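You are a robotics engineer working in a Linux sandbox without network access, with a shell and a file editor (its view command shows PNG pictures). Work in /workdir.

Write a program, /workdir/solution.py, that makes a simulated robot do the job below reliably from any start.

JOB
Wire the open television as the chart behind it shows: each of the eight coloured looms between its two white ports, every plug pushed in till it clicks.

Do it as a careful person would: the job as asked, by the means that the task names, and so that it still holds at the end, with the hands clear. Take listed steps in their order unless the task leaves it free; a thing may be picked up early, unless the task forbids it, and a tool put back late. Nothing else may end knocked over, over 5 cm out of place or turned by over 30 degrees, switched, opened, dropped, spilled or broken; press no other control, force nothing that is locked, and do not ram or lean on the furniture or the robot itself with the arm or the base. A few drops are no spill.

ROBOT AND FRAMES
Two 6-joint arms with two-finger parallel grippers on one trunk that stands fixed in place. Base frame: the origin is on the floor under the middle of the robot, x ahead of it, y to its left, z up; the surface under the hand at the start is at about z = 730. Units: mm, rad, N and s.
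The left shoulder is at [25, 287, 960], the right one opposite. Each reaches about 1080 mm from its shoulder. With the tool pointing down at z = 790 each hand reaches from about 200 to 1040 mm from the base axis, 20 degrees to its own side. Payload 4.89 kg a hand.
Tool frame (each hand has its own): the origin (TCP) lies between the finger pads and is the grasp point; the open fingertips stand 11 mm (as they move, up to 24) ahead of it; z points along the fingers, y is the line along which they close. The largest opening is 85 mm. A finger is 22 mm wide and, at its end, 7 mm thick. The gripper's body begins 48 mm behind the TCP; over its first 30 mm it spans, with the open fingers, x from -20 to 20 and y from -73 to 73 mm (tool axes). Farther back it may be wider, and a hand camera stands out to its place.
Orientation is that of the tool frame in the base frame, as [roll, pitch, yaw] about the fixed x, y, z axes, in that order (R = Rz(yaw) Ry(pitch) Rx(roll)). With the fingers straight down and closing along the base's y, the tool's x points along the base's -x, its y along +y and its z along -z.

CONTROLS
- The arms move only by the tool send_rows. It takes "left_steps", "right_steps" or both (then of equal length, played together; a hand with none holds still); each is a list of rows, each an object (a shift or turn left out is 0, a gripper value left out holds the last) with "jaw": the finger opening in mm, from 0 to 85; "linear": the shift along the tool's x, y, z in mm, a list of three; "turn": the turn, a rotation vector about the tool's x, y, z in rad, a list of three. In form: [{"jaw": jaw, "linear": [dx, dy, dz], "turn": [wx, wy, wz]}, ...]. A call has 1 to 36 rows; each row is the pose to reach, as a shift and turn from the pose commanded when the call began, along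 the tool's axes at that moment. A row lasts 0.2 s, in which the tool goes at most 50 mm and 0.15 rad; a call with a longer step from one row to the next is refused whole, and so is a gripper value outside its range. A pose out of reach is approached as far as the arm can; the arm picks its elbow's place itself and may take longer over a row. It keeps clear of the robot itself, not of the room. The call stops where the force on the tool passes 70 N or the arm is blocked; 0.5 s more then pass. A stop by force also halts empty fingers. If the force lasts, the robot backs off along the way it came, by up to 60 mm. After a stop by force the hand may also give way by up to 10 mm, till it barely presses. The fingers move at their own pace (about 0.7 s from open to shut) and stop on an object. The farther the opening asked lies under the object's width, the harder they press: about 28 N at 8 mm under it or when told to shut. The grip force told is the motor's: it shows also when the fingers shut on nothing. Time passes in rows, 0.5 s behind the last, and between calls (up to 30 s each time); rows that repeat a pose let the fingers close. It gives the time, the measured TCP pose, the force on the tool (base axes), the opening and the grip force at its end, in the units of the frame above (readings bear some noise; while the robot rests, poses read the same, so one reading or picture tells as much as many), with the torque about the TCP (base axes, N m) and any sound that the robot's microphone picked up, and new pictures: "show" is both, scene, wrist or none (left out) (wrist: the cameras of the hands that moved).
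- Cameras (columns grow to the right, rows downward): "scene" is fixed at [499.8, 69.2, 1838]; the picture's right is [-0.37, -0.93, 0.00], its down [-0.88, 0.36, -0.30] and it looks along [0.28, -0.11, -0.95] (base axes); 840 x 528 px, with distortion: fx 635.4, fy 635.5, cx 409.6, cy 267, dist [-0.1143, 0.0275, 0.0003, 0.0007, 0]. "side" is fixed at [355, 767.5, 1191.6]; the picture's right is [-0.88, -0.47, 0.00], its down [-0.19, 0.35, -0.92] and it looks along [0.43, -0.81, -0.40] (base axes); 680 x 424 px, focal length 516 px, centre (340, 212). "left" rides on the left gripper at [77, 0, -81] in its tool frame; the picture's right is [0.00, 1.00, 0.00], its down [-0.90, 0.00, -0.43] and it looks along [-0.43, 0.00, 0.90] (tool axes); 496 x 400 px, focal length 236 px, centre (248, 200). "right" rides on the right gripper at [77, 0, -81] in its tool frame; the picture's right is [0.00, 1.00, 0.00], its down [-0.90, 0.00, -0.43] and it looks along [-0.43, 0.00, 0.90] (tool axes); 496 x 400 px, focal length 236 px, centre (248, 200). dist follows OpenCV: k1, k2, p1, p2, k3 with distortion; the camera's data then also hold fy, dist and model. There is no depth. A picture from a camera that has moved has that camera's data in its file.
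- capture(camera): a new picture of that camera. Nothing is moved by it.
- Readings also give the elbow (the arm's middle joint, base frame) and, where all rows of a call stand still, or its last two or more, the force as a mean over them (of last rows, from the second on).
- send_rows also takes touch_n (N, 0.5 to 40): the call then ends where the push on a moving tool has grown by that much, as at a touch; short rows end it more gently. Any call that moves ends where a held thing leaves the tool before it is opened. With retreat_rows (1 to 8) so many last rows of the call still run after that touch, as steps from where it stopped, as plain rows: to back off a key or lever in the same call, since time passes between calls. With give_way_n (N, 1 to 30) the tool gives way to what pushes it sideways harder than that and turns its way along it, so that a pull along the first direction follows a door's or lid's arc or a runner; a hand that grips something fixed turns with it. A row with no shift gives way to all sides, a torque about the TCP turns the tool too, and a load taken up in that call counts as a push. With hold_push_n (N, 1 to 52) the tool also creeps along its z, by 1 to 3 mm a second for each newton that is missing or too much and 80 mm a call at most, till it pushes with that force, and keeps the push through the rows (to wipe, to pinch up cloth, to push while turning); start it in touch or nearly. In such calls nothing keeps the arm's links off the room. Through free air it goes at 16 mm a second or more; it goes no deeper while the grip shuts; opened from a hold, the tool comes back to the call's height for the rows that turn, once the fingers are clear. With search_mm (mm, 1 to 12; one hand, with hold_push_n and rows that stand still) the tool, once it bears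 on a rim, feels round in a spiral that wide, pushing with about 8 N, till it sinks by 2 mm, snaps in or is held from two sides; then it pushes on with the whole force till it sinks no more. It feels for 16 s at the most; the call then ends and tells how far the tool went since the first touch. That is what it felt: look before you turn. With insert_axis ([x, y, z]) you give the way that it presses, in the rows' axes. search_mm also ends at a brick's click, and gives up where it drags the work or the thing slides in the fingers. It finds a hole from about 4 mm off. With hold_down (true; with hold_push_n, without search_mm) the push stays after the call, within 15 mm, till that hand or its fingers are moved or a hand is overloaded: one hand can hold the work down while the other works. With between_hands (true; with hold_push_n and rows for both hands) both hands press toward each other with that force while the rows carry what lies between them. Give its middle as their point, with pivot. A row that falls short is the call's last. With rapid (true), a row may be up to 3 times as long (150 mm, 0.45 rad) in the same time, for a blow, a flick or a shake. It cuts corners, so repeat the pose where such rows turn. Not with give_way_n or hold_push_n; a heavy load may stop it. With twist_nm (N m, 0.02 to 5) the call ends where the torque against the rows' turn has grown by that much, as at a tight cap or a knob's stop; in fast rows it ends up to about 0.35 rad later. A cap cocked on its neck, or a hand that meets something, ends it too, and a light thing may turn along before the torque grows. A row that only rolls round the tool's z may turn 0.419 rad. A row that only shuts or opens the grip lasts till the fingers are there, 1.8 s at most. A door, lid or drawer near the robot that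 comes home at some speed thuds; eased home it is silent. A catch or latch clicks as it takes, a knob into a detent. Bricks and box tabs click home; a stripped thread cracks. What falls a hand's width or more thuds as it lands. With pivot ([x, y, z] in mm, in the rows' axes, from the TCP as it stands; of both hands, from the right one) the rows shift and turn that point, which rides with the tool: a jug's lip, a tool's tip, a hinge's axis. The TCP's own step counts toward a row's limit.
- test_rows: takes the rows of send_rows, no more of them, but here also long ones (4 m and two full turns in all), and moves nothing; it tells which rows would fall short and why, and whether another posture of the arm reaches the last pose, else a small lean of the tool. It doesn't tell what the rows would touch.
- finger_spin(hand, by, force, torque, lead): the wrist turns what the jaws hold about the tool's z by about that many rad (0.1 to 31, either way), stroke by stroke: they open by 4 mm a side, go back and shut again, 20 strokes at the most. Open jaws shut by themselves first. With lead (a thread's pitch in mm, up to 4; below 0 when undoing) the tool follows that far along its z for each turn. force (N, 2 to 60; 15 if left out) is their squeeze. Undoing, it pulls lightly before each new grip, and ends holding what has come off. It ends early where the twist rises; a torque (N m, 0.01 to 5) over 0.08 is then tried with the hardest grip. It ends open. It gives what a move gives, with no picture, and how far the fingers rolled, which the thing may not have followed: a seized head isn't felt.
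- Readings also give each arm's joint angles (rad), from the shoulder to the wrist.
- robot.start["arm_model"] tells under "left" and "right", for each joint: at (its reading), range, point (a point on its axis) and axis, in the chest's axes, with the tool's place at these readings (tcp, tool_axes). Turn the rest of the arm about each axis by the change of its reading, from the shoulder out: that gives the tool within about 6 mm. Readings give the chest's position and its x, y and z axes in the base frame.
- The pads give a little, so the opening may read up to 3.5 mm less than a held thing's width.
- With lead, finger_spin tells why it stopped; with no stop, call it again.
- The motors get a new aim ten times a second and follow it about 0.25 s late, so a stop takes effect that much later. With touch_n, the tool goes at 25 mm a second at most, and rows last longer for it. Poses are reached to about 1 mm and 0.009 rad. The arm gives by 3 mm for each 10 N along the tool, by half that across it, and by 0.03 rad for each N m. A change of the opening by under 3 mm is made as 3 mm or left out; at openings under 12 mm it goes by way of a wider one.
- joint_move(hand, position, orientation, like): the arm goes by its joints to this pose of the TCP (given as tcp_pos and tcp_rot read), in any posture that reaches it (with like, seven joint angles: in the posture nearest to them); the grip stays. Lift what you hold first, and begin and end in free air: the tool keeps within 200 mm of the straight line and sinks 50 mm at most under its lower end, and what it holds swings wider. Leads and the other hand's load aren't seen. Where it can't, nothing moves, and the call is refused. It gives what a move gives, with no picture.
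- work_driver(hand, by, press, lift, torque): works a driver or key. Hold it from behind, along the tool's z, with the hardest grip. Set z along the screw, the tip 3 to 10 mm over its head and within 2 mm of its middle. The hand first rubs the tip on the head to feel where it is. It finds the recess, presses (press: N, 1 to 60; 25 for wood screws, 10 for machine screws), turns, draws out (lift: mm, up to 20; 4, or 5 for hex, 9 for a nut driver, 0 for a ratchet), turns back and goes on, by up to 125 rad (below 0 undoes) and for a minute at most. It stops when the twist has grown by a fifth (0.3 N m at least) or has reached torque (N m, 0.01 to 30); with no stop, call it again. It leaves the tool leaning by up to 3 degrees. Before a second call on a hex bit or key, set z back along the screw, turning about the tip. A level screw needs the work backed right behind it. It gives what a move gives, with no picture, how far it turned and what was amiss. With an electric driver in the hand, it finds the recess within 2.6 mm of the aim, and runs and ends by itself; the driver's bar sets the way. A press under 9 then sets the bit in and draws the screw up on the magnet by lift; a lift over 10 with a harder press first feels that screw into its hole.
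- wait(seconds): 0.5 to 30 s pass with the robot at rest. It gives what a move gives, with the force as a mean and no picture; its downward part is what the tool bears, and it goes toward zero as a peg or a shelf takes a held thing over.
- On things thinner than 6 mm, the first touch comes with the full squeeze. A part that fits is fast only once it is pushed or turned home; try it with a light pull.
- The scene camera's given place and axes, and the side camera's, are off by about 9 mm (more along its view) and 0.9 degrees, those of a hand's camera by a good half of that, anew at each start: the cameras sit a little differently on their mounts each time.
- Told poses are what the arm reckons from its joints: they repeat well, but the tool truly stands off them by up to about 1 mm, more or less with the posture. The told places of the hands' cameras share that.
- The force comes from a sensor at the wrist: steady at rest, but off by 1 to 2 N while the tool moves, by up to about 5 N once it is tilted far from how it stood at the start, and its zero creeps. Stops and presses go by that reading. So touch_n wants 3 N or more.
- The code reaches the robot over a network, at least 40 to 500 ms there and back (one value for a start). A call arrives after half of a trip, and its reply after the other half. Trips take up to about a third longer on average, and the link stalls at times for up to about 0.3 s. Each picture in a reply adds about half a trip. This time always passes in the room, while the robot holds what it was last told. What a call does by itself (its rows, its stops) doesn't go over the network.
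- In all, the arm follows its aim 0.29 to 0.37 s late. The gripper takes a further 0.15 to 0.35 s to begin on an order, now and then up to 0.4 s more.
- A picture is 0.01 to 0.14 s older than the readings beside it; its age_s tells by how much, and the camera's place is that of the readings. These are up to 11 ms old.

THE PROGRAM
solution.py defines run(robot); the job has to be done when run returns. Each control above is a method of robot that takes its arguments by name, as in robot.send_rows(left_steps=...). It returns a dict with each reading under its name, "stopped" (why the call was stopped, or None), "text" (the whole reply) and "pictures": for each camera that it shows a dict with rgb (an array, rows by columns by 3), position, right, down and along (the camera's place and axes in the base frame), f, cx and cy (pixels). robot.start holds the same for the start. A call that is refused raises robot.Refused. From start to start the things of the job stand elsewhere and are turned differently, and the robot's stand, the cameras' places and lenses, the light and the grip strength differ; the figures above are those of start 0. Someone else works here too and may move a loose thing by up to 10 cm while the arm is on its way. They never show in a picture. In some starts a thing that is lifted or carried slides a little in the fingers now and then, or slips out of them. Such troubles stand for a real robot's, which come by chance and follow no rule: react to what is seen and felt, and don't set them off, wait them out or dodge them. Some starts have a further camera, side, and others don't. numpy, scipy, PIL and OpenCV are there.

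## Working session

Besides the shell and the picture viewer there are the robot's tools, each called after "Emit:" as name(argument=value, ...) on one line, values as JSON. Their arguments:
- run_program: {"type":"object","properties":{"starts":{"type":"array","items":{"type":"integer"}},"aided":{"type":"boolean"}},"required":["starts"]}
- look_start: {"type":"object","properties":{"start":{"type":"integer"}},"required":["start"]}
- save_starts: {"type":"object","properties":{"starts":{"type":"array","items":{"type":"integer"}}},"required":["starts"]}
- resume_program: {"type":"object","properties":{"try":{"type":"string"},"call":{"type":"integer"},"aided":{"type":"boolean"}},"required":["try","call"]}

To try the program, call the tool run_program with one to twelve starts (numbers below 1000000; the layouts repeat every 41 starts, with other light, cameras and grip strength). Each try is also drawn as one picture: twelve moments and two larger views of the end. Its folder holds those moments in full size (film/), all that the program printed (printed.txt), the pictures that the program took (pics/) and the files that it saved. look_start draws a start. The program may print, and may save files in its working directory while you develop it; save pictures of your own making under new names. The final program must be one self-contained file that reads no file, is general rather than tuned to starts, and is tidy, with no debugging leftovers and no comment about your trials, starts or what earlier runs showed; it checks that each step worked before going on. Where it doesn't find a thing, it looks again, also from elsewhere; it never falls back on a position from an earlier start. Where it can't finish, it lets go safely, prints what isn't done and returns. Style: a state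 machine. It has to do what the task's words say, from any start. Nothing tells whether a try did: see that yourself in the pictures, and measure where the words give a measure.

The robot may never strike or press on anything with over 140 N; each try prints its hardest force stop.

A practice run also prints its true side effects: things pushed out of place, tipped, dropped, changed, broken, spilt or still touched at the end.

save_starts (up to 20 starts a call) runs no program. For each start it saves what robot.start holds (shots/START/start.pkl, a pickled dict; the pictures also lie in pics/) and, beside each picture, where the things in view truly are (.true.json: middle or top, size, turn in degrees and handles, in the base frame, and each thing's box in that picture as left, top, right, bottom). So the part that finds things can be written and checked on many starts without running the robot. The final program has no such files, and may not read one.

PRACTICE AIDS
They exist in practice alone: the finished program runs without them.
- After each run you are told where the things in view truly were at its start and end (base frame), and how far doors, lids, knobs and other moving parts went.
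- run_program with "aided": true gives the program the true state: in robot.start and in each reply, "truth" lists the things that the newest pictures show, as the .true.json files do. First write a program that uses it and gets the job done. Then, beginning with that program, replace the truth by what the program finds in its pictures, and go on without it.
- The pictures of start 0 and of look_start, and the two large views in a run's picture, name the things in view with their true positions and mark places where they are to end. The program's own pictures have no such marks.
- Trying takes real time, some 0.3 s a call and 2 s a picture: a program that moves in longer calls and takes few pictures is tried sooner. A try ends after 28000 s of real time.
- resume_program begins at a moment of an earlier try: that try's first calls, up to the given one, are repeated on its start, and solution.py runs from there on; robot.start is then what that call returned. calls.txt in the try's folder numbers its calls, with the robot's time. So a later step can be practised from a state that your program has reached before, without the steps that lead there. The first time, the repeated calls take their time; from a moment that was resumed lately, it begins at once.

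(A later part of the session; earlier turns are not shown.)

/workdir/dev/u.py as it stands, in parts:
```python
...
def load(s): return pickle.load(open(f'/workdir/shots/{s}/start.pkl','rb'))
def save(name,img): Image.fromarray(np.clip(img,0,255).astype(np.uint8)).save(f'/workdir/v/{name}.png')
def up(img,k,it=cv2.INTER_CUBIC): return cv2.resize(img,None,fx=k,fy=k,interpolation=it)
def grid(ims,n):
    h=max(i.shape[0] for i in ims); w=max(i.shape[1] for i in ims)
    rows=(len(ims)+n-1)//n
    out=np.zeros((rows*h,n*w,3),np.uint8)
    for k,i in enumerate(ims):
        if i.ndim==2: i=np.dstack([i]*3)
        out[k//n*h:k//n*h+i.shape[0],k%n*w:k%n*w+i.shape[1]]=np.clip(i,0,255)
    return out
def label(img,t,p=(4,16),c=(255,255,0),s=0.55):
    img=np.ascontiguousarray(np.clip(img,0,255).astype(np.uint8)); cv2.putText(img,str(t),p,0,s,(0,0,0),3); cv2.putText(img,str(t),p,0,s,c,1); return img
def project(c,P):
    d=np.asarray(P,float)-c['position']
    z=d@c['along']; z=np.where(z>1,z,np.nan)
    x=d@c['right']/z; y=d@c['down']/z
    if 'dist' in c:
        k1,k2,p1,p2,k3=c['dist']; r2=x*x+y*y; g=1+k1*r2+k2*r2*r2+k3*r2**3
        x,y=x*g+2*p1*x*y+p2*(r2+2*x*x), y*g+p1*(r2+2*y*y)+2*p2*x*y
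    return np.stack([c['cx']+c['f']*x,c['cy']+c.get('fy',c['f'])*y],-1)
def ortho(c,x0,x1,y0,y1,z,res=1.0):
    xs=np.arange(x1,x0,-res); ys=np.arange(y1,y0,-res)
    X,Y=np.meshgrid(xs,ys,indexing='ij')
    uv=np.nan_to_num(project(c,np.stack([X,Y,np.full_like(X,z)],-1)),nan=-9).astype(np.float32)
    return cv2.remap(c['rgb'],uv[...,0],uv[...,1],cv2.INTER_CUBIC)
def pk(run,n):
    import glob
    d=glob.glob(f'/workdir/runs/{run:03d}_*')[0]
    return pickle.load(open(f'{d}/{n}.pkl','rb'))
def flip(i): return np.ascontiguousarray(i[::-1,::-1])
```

View /workdir/v/a.png

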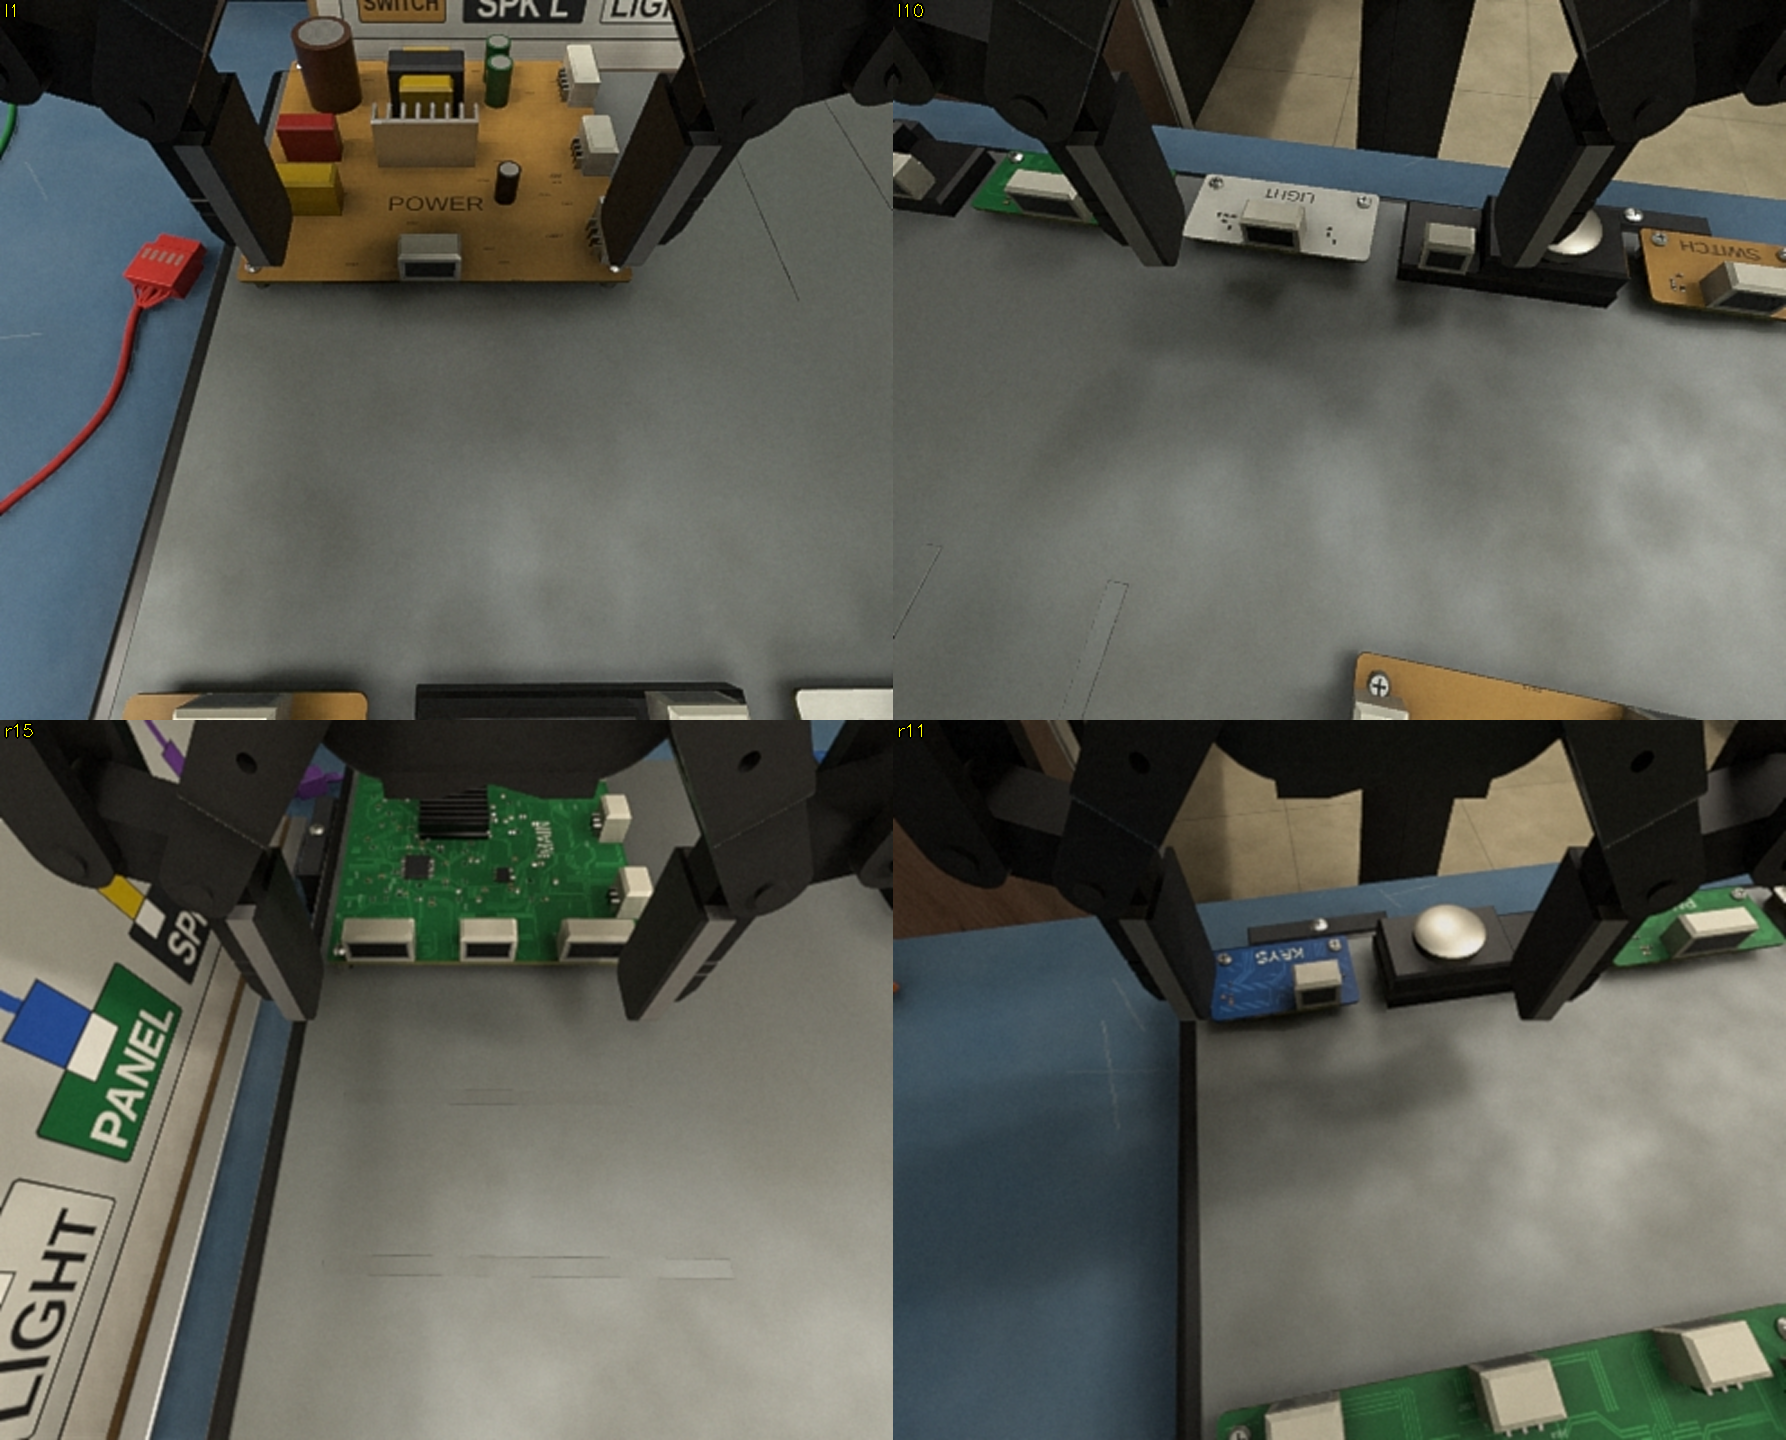

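```bash
cd /workdir/dev; cat > ba.py <<'E'
from u import *
from scipy.spatial.transform import Rotation as Rot
from scipy.optimize import least_squares
import itertools
def camT(p):
    return np.stack([p['right'],p['down'],p['along']],1), np.array(p['position'])
def fix(p,h):
    R,t=camT(p); U,_,V=np.linalg.svd(R); R=U@V
    t=t+R@h[:3]; R=R@Rot.from_rotvec(h[3:6]).as_matrix()
    q=dict(p); q.update(position=t,right=R[:,0],down=R[:,1],along=R[:,2]); 
    if len(h)>6: q['f']=p['f']*(1+h[6])
    return q
if __name__=='__main__':
  sift=cv2.SIFT_create(contrastThreshold=0.02)
  out={}
  for side in 'lr':
    P=[pk(4,side+str(k)) for k in range(19)]
    print(P[0]['position'],P[0]['tcp'],P[0]['right'],P[0]['along'],P[0]['rot'])
    st=np.stack([p['rgb'].astype(float).mean(2) for p in P]); mask=(cv2.dilate((st.max(0)<75).astype(np.uint8),np.ones((11,11)))==0).astype(np.uint8)
    F=[]
    for p in P:
        g=up(cv2.cvtColor(p['rgb'],cv2.COLOR_RGB2GRAY),2)
        k,d=sift.detectAndCompute(g,up(mask,2,cv2.INTER_NEAREST)); F.append((np.array([x.pt for x in k])/2-0.25-0.125,d))
    M=[]
    for i,j in itertools.combinations(range(19),2):
        m=cv2.BFMatcher().knnMatch(F[i][1],F[j][1],k=2)
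        m=[a for a,b in m if a.distance<0.7*b.distance]
        if len(m)>8: M.append((i,j,F[i][0][[a.queryIdx for a in m]],F[j][0][[a.trainIdx for a in m]]))
    def ray(c,uv):
        d=(uv[:,:1]+.5-c['cx'])/c['f']*c['right']+(uv[:,1:]+.5-c['cy'])/c['f']*c['down']+c['along']; return d/np.linalg.norm(d,axis=1,keepdims=True)
    def tri(a,b,ua,ub):
        da,db=ray(a,ua),ray(b,ub); n=np.cross(da,db); nn=np.linalg.norm(n,axis=1); w=b['position']-a['position']
        e=n@w/nn; s=np.einsum('ij,ij->i',np.cross(w,db),n)/nn**2
        return e,a['position']+da*s[:,None],s,nn
    for it,thr in enumerate([12,4,2]):
        h=np.zeros(7) if it==0 else h
        C=[fix(p,h) for p in P]; G=[]
        for i,j,ua,ub in M:
            e,X,s,nn=tri(C[i],C[j],ua,ub); ok=(abs(e)<thr)&(X[:,2]>715)&(X[:,2]<900)&(s>50)&(nn>0.15)
            if ok.sum()>3: G.append((i,j,ua[ok],ub[ok]))
        def res(h):
            C=[fix(p,h) for p in P]
            return np.concatenate([tri(C[i],C[j],ua,ub)[0] for i,j,ua,ub in G]+[h[:3]/50,h[3:]/0.1])
        r=least_squares(res,h,loss='soft_l1',f_scale=0.5,x_scale=[1,1,1,.01,.01,.01,.01]); h=r.x
        print(side,len(r.fun),np.round(h,4),np.median(abs(r.fun)))
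    out[side]=h
    C=[fix(p,h) for p in P]
    X=np.concatenate([tri(C[i],C[j],ua,ub)[1] for i,j,ua,ub in G])
    print(np.histogram(X[:,2],np.arange(750,792,2)))
  pickle.dump(out,open('he0.pkl','wb'))
E
python3 ba.py
```

```text
[6.833e+02 1.000e-01 9.814e+02] [760.2, 0.3, 899.4] [-1.1e-03  1.0e+00  8.0e-04] [ 0.4304  0.0012 -0.9026] [-3.141, 0.0, 3.142]
l 1852 [ 7.06600e-01 -8.66610e+00  1.50311e+01 -4.80000e-03 -4.90000e-03
  2.60000e-03 -3.70000e-03] 0.2527058490994756
l 1632 [ 7.2530e-01 -4.0675e+00  5.3461e+00 -4.7000e-03 -5.0000e-03  2.6000e-03
 -3.8000e-03] 0.2028038668537933
l 1523 [ 7.1900e-01 -3.2861e+00  3.5891e+00 -4.8000e-03 -5.0000e-03  2.4000e-03
 -3.4000e-03] 0.1833984347894656
(array([  4,  12,  25,  59, 158,  98,  74, 104, 647,  66,  45,  28,  25,
        30,  21,  14,  12,   2,   3,   3]), array([750, 752, 754, 756, 758, 760, 762, 764, 766, 768, 770, 772, 774,
       776, 778, 780, 782, 784, 786, 788, 790]))
[ 682.2 -101.9  982.9] [760.0, -100.7, 901.3] [-0.0044  1.      0.0053] [ 0.4385  0.0067 -0.8988] [3.136, 0.009, -3.138]
r 981 [ 5.11180e+00  1.04284e+01 -1.88941e+01 -1.71000e-02  1.05000e-02
 -5.60000e-03  2.30000e-03] 0.25936589545769184
r 978 [ 5.3560e+00  4.7324e+00 -6.3276e+00 -1.6800e-02  1.0000e-02 -6.3000e-03
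  9.0000e-04] 0.18006570725165694
r 918 [ 5.3888e+00  4.1003e+00 -4.8192e+00 -1.6600e-02  9.8000e-03 -6.1000e-03
  1.0000e-03] 0.16931810805842756
(array([  0,   1,   5,   7,  14,  39,  29,  26,  47, 146, 419,  29,  19,
        19,  15,  30,   6,   5,   5,   2]), array([750, 752, 754, 756, 758, 760, 762, 764, 766, 768, 770, 772, 774,
       776, 778, 780, 782, 784, 786, 788, 790]))
```

```bash
cd /workdir/dev; python3 -c "
from u import *
from ba import *
ims=[]
for side in 'lr':
    st=np.stack([pk(4,side+str(k))['rgb'] for k in range(19)]).astype(float)
    m=np.mean(st,0)
    ims.append(up(255*(m[235:385,75:425]/255)**0.6,5))
save('a',grid(ims,1))
zs=set()
for s in range(40):
    T=json.load(open(f'../shots/{s}/pics/000_scene.true.json'))['things']
    zs|={(t['centre'][2],t['tilt'],tuple(t['foot_top_z'])) for t in T if 'plug' in t['name']}
print(sorted(zs))
"

```

```text
[(735.0, 85, (729.0, 742.0)), (735.0, 86, (729.0, 741.0)), (735.0, 86, (730.0, 741.0)), (735.0, 87, (730.0, 741.0)), (735.0, 88, (730.0, 741.0)), (735.0, 89, (730.0, 740.0)), (735.0, 90, (730.0, 740.0)), (737.0, 90, (730.0, 744.0)), (737.0, 91, (730.0, 743.0)), (737.0, 92, (730.0, 744.0)), (737.0, 93, (731.0, 744.0)), (738.0, 90, (733.0, 744.0)), (738.0, 92, (732.0, 745.0)), (738.0, 94, (732.0, 744.0))]
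```

View /workdir/v/a.png

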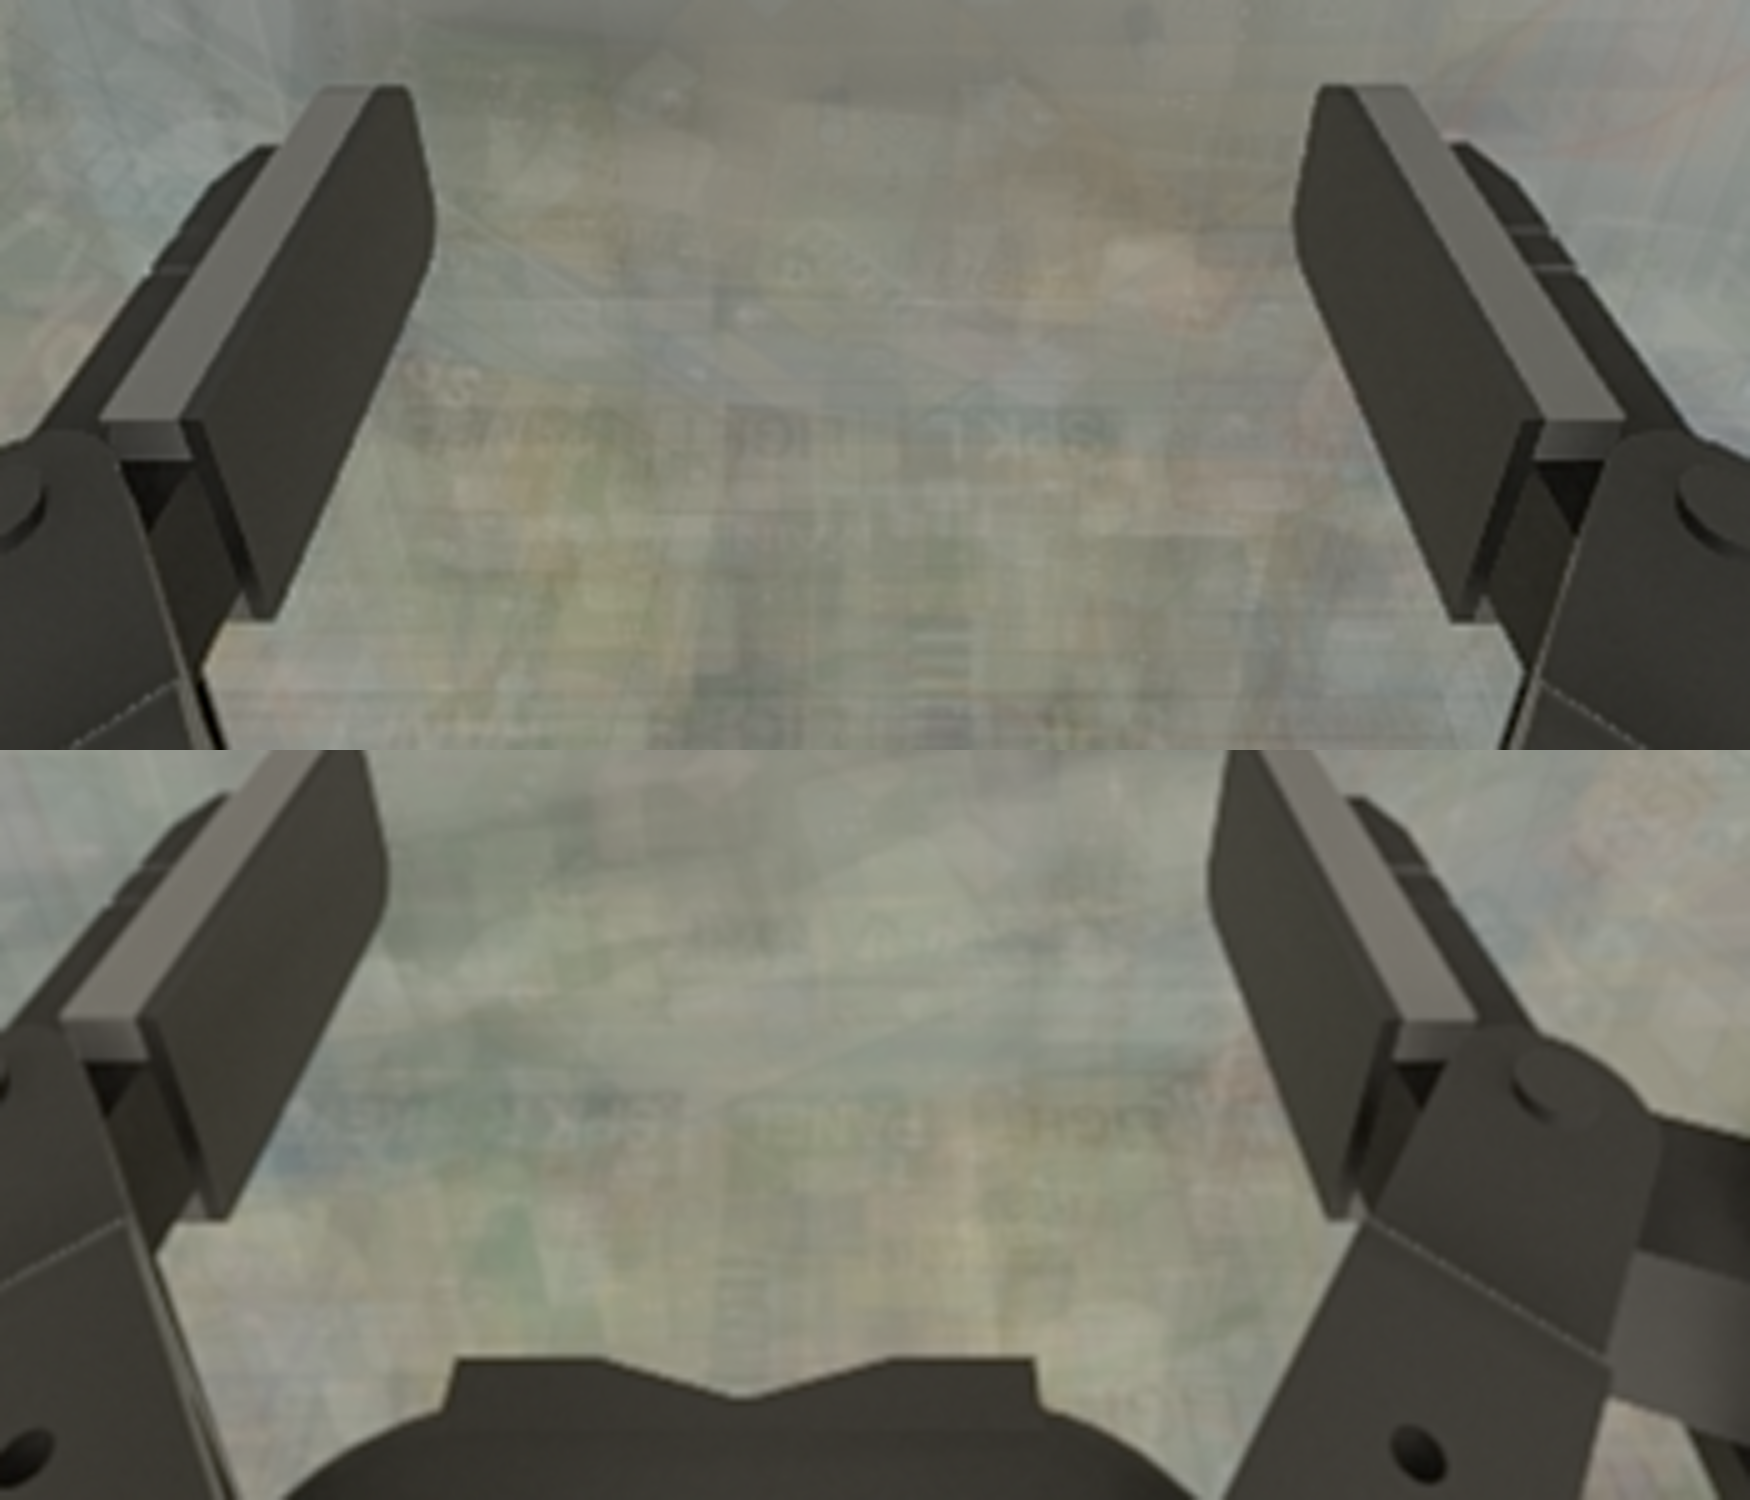

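```bash
cd /workdir/dev; cat > gauge.py <<'E'
from ba import *
he=pickle.load(open('he0.pkl','rb'))
# pad corners: near top inner (x=11,z=zt), far top inner (x=-11,z=zt)
obs={'l':[(203,421),(1522,421),(272,620),(1450,622)],'r':[(160,267),(1380,268),(228,470),(1324,470)]}
out={}
def pts(zt,w): return np.array([[w,-42.5,zt],[w,42.5,zt],[-w,-42.5,zt],[-w,42.5,zt]])
def mod(side,dz):
    h=he[side][:6].copy(); h[:3]+=dz*np.array([0,-0.43,0.903]); return h
def res(x):
    r=[]
    for i,side in enumerate('lr'):
        p=pk(4,side+'0'); c=fix(p,mod(side,x[i])); R=Rot.from_euler('xyz',p['rot']).as_matrix()
        uv=project(c,pts(x[2],x[3])@R.T+p['tcp'])
        r.append((uv-(np.array(obs[side])/5+[75,235])).ravel())
    return np.concatenate(r)
r=least_squares(res,[0,0,-26,11]); print(r.x,np.round(r.fun,2))
for i,side in enumerate('lr'): out[side]=mod(side,r.x[i]); print(out[side])
pickle.dump(out,open('he1.pkl','wb'))
E
python3 gauge.py; python3 -c "
from ba import *
he=pickle.load(open('he1.pkl','rb'))
ims=[]
for z in [768,780]:
  acc=[]
  for n in ['l0','r0']:
    c=fix(pk(4,n),he[n[0]]); c['cx']-=.5; c['cy']-=.5
    o=ortho(c,620,940,-310,180,z,0.5)
    ims.append(label(o,n+' %d'%z))
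save('a',grid(ims,2))
"
```

```text
[94.38729075 97.20311731 68.80551591 10.72862019] [-0.2  -0.1  -0.06 -0.25  0.69  0.44  0.16  0.05  1.73  0.32  1.04  0.86
  2.08 -0.06  0.91  0.24]
[ 7.18981541e-01 -4.38725992e+01  8.88208239e+01 -4.78963578e-03
 -5.01921111e-03  2.36857364e-03]
[ 5.38880528e+00 -3.76970743e+01  8.29552613e+01 -1.66130850e-02
  9.81728731e-03 -6.11548366e-03]
```

View /workdir/v/a.png

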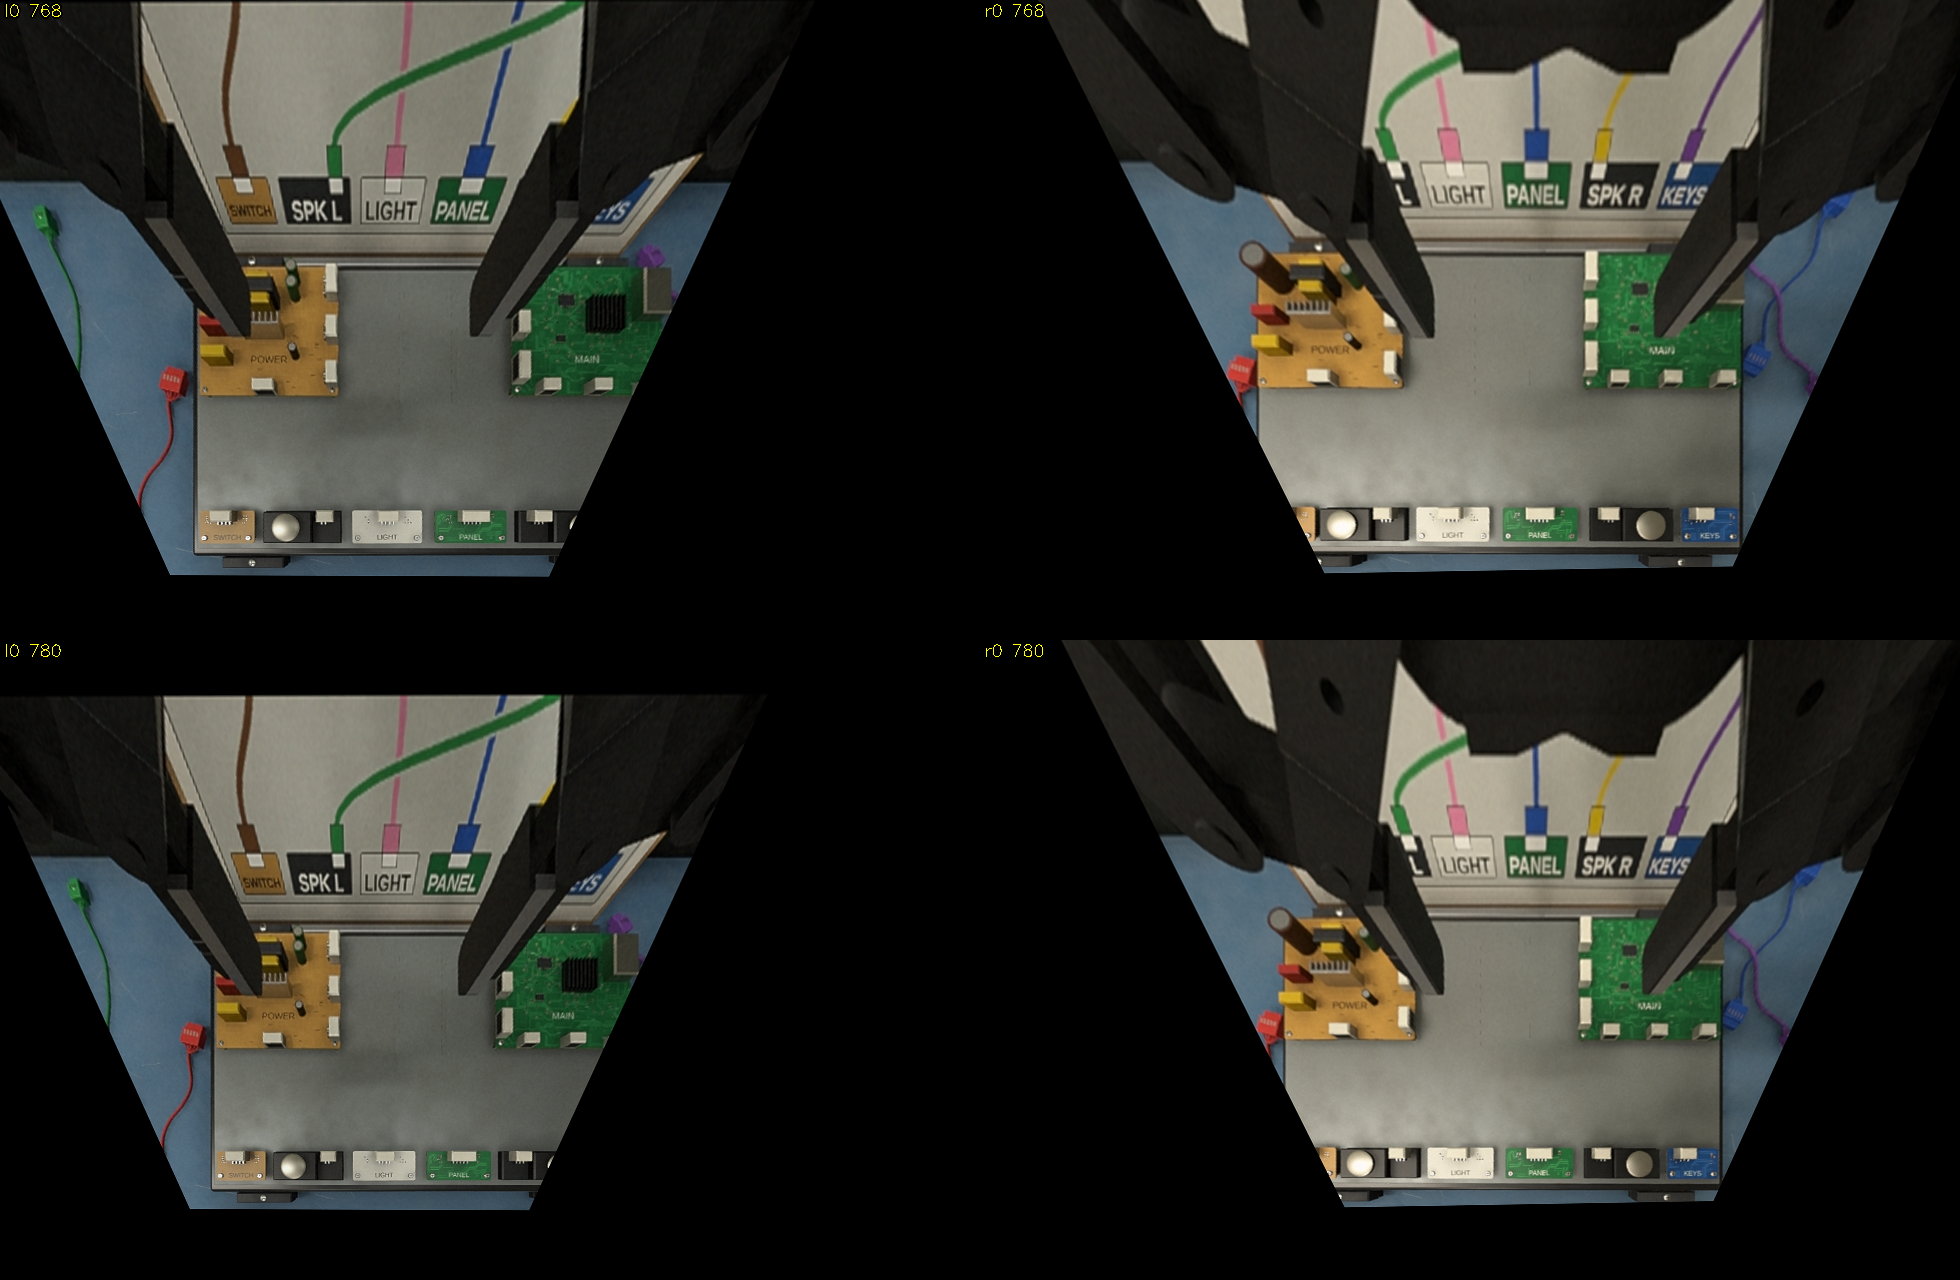

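```bash
cd /workdir/dev; sed -i 's/pts(x\[2\],x\[3\])/pts(-26.5,x[3])/' gauge.py; python3 gauge.py; cat > mos.py <<'E'
from ba import *
he=pickle.load(open('he1.pkl','rb'))
def mosaic(z,x0,x1,y0,y1,res,names):
    acc=[]
    for n in names:
        c=fix(pk(4,n),he[n[0]]); c['cx']-=.5; c['cy']-=.5
        o=ortho(c,x0,x1,y0,y1,z,res).astype(np.float32)
        c2=dict(c); c2['rgb']=masks[n[0]]
        m=ortho(c2,x0,x1,y0,y1,z,res)>200
        o[~m]=np.nan; acc.append(o)
    return np.nan_to_num(np.nanmedian(np.stack(acc),0))
masks={}
for side in 'lr':
    st=np.stack([pk(4,side+str(k))['rgb'].astype(np.float32).mean(2) for k in range(19)])
    masks[side]=255*(cv2.dilate((st.max(0)<95).astype(np.uint8),np.ones((7,7)))==0).astype(np.uint8)
if __name__=='__main__':
    o=mosaic(768,625,935,-305,175,0.25,['l%d'%k for k in [0,1,2,3,4,5,6,7,8,13,14,15,16,17]])
    o=label(o,'')
    for x in range(630,935,10): cv2.line(o,(0,(935-x)*4),(12,(935-x)*4),(255,255,0),1); o=label(o,x,(14,(935-x)*4+4),s=0.4)
    for y in range(-300,175,10): cv2.line(o,((175-y)*4,0),((175-y)*4,12),(255,255,0),1); o=label(o,y,((175-y)*4-12,26),s=0.35)
    save('a',o)
E
python3 -W ignore mos.py
```

```text
[ -0.92553298   1.88637043 -25.98682912  10.73809508] [ 0.27 -0.08  0.28 -0.23  1.12  0.48  0.47  0.09  1.72  0.34  0.92  0.88
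  2.07 -0.03  0.8   0.27]
[ 7.18981541e-01 -2.88808500e+00  2.75334411e+00 -4.78963578e-03
 -5.01921111e-03  2.36857364e-03]
[ 5.38880528  3.28912688 -3.11576113 -0.01661308  0.00981729 -0.00611548]
```

View /workdir/v/a.png

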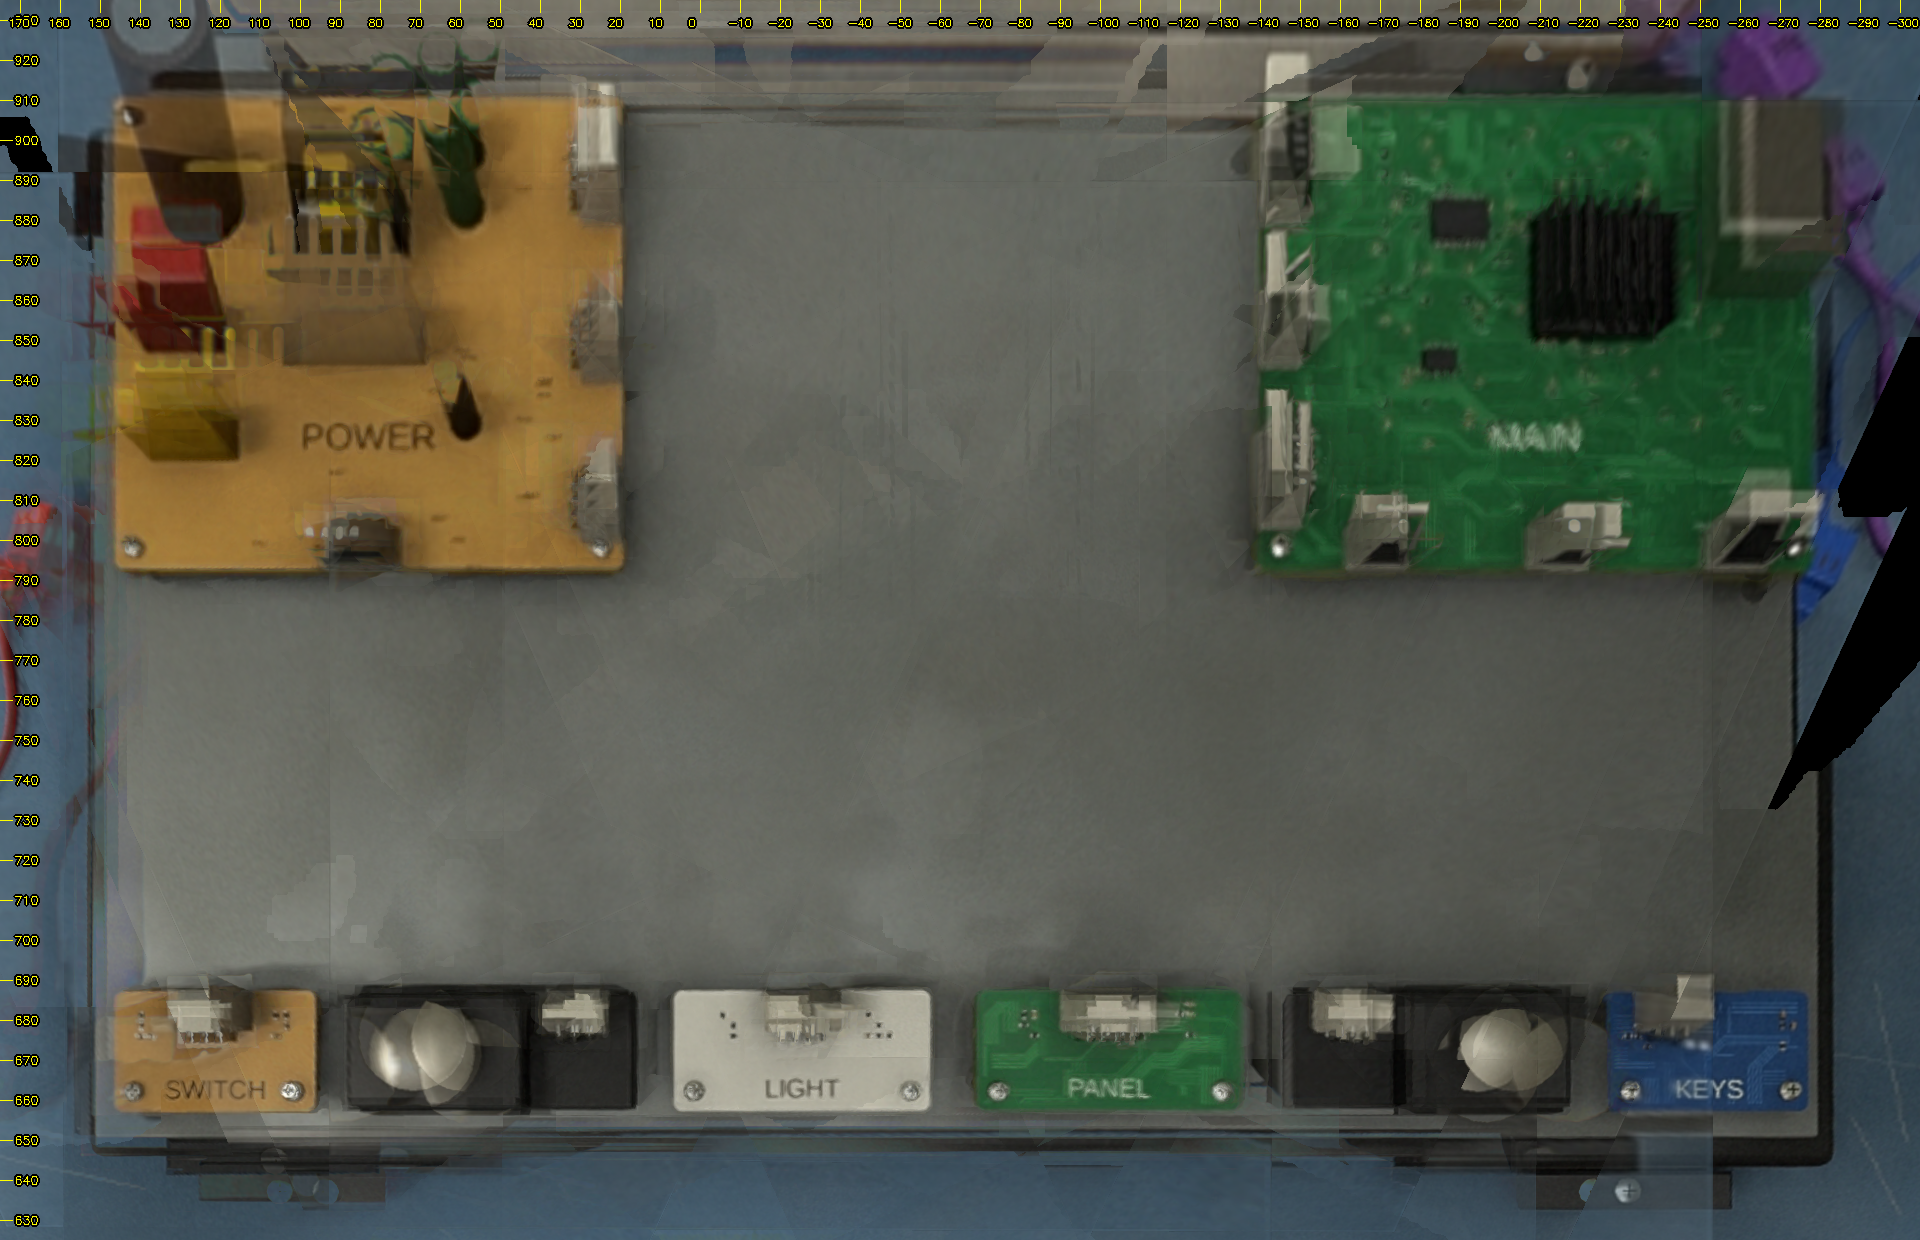

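```bash
cd /workdir/dev; python3 -c "
from ba import *
he=pickle.load(open('he1.pkl','rb'))
def crop(run,n,P,r=30,k=8):
    c=fix(pk(run,n),he['r' if n[0]=='r' else 'l']); u,v=project(c,np.array(P,float)).astype(int)
    return label(up(flip(np.pad(c['rgb'],((99,99),(99,99),(0,0)))[v-r+99:v+r+99,u-r+99:u+r+99]),k),n)
save('a',grid([crop(4,'l1',[796,86,773]),crop(4,'r15',[853,-144,773]),crop(4,'r15',[893,-144,773]),crop(4,'l17',[683,-102,773]),crop(4,'l5',[683,-102,773]),crop(4,'l16',[683,-25,773]),crop(4,'r11',[683,-242,773]),crop(4,'l10',[683,-25,773]),
 crop(3,'a16',[657,318,735]),crop(3,'a16',[643,243,735]),crop(3,'a15',[657,318,735]),crop(3,'a14',[745,387,735])],4))
"
```

```text
(no output)
```

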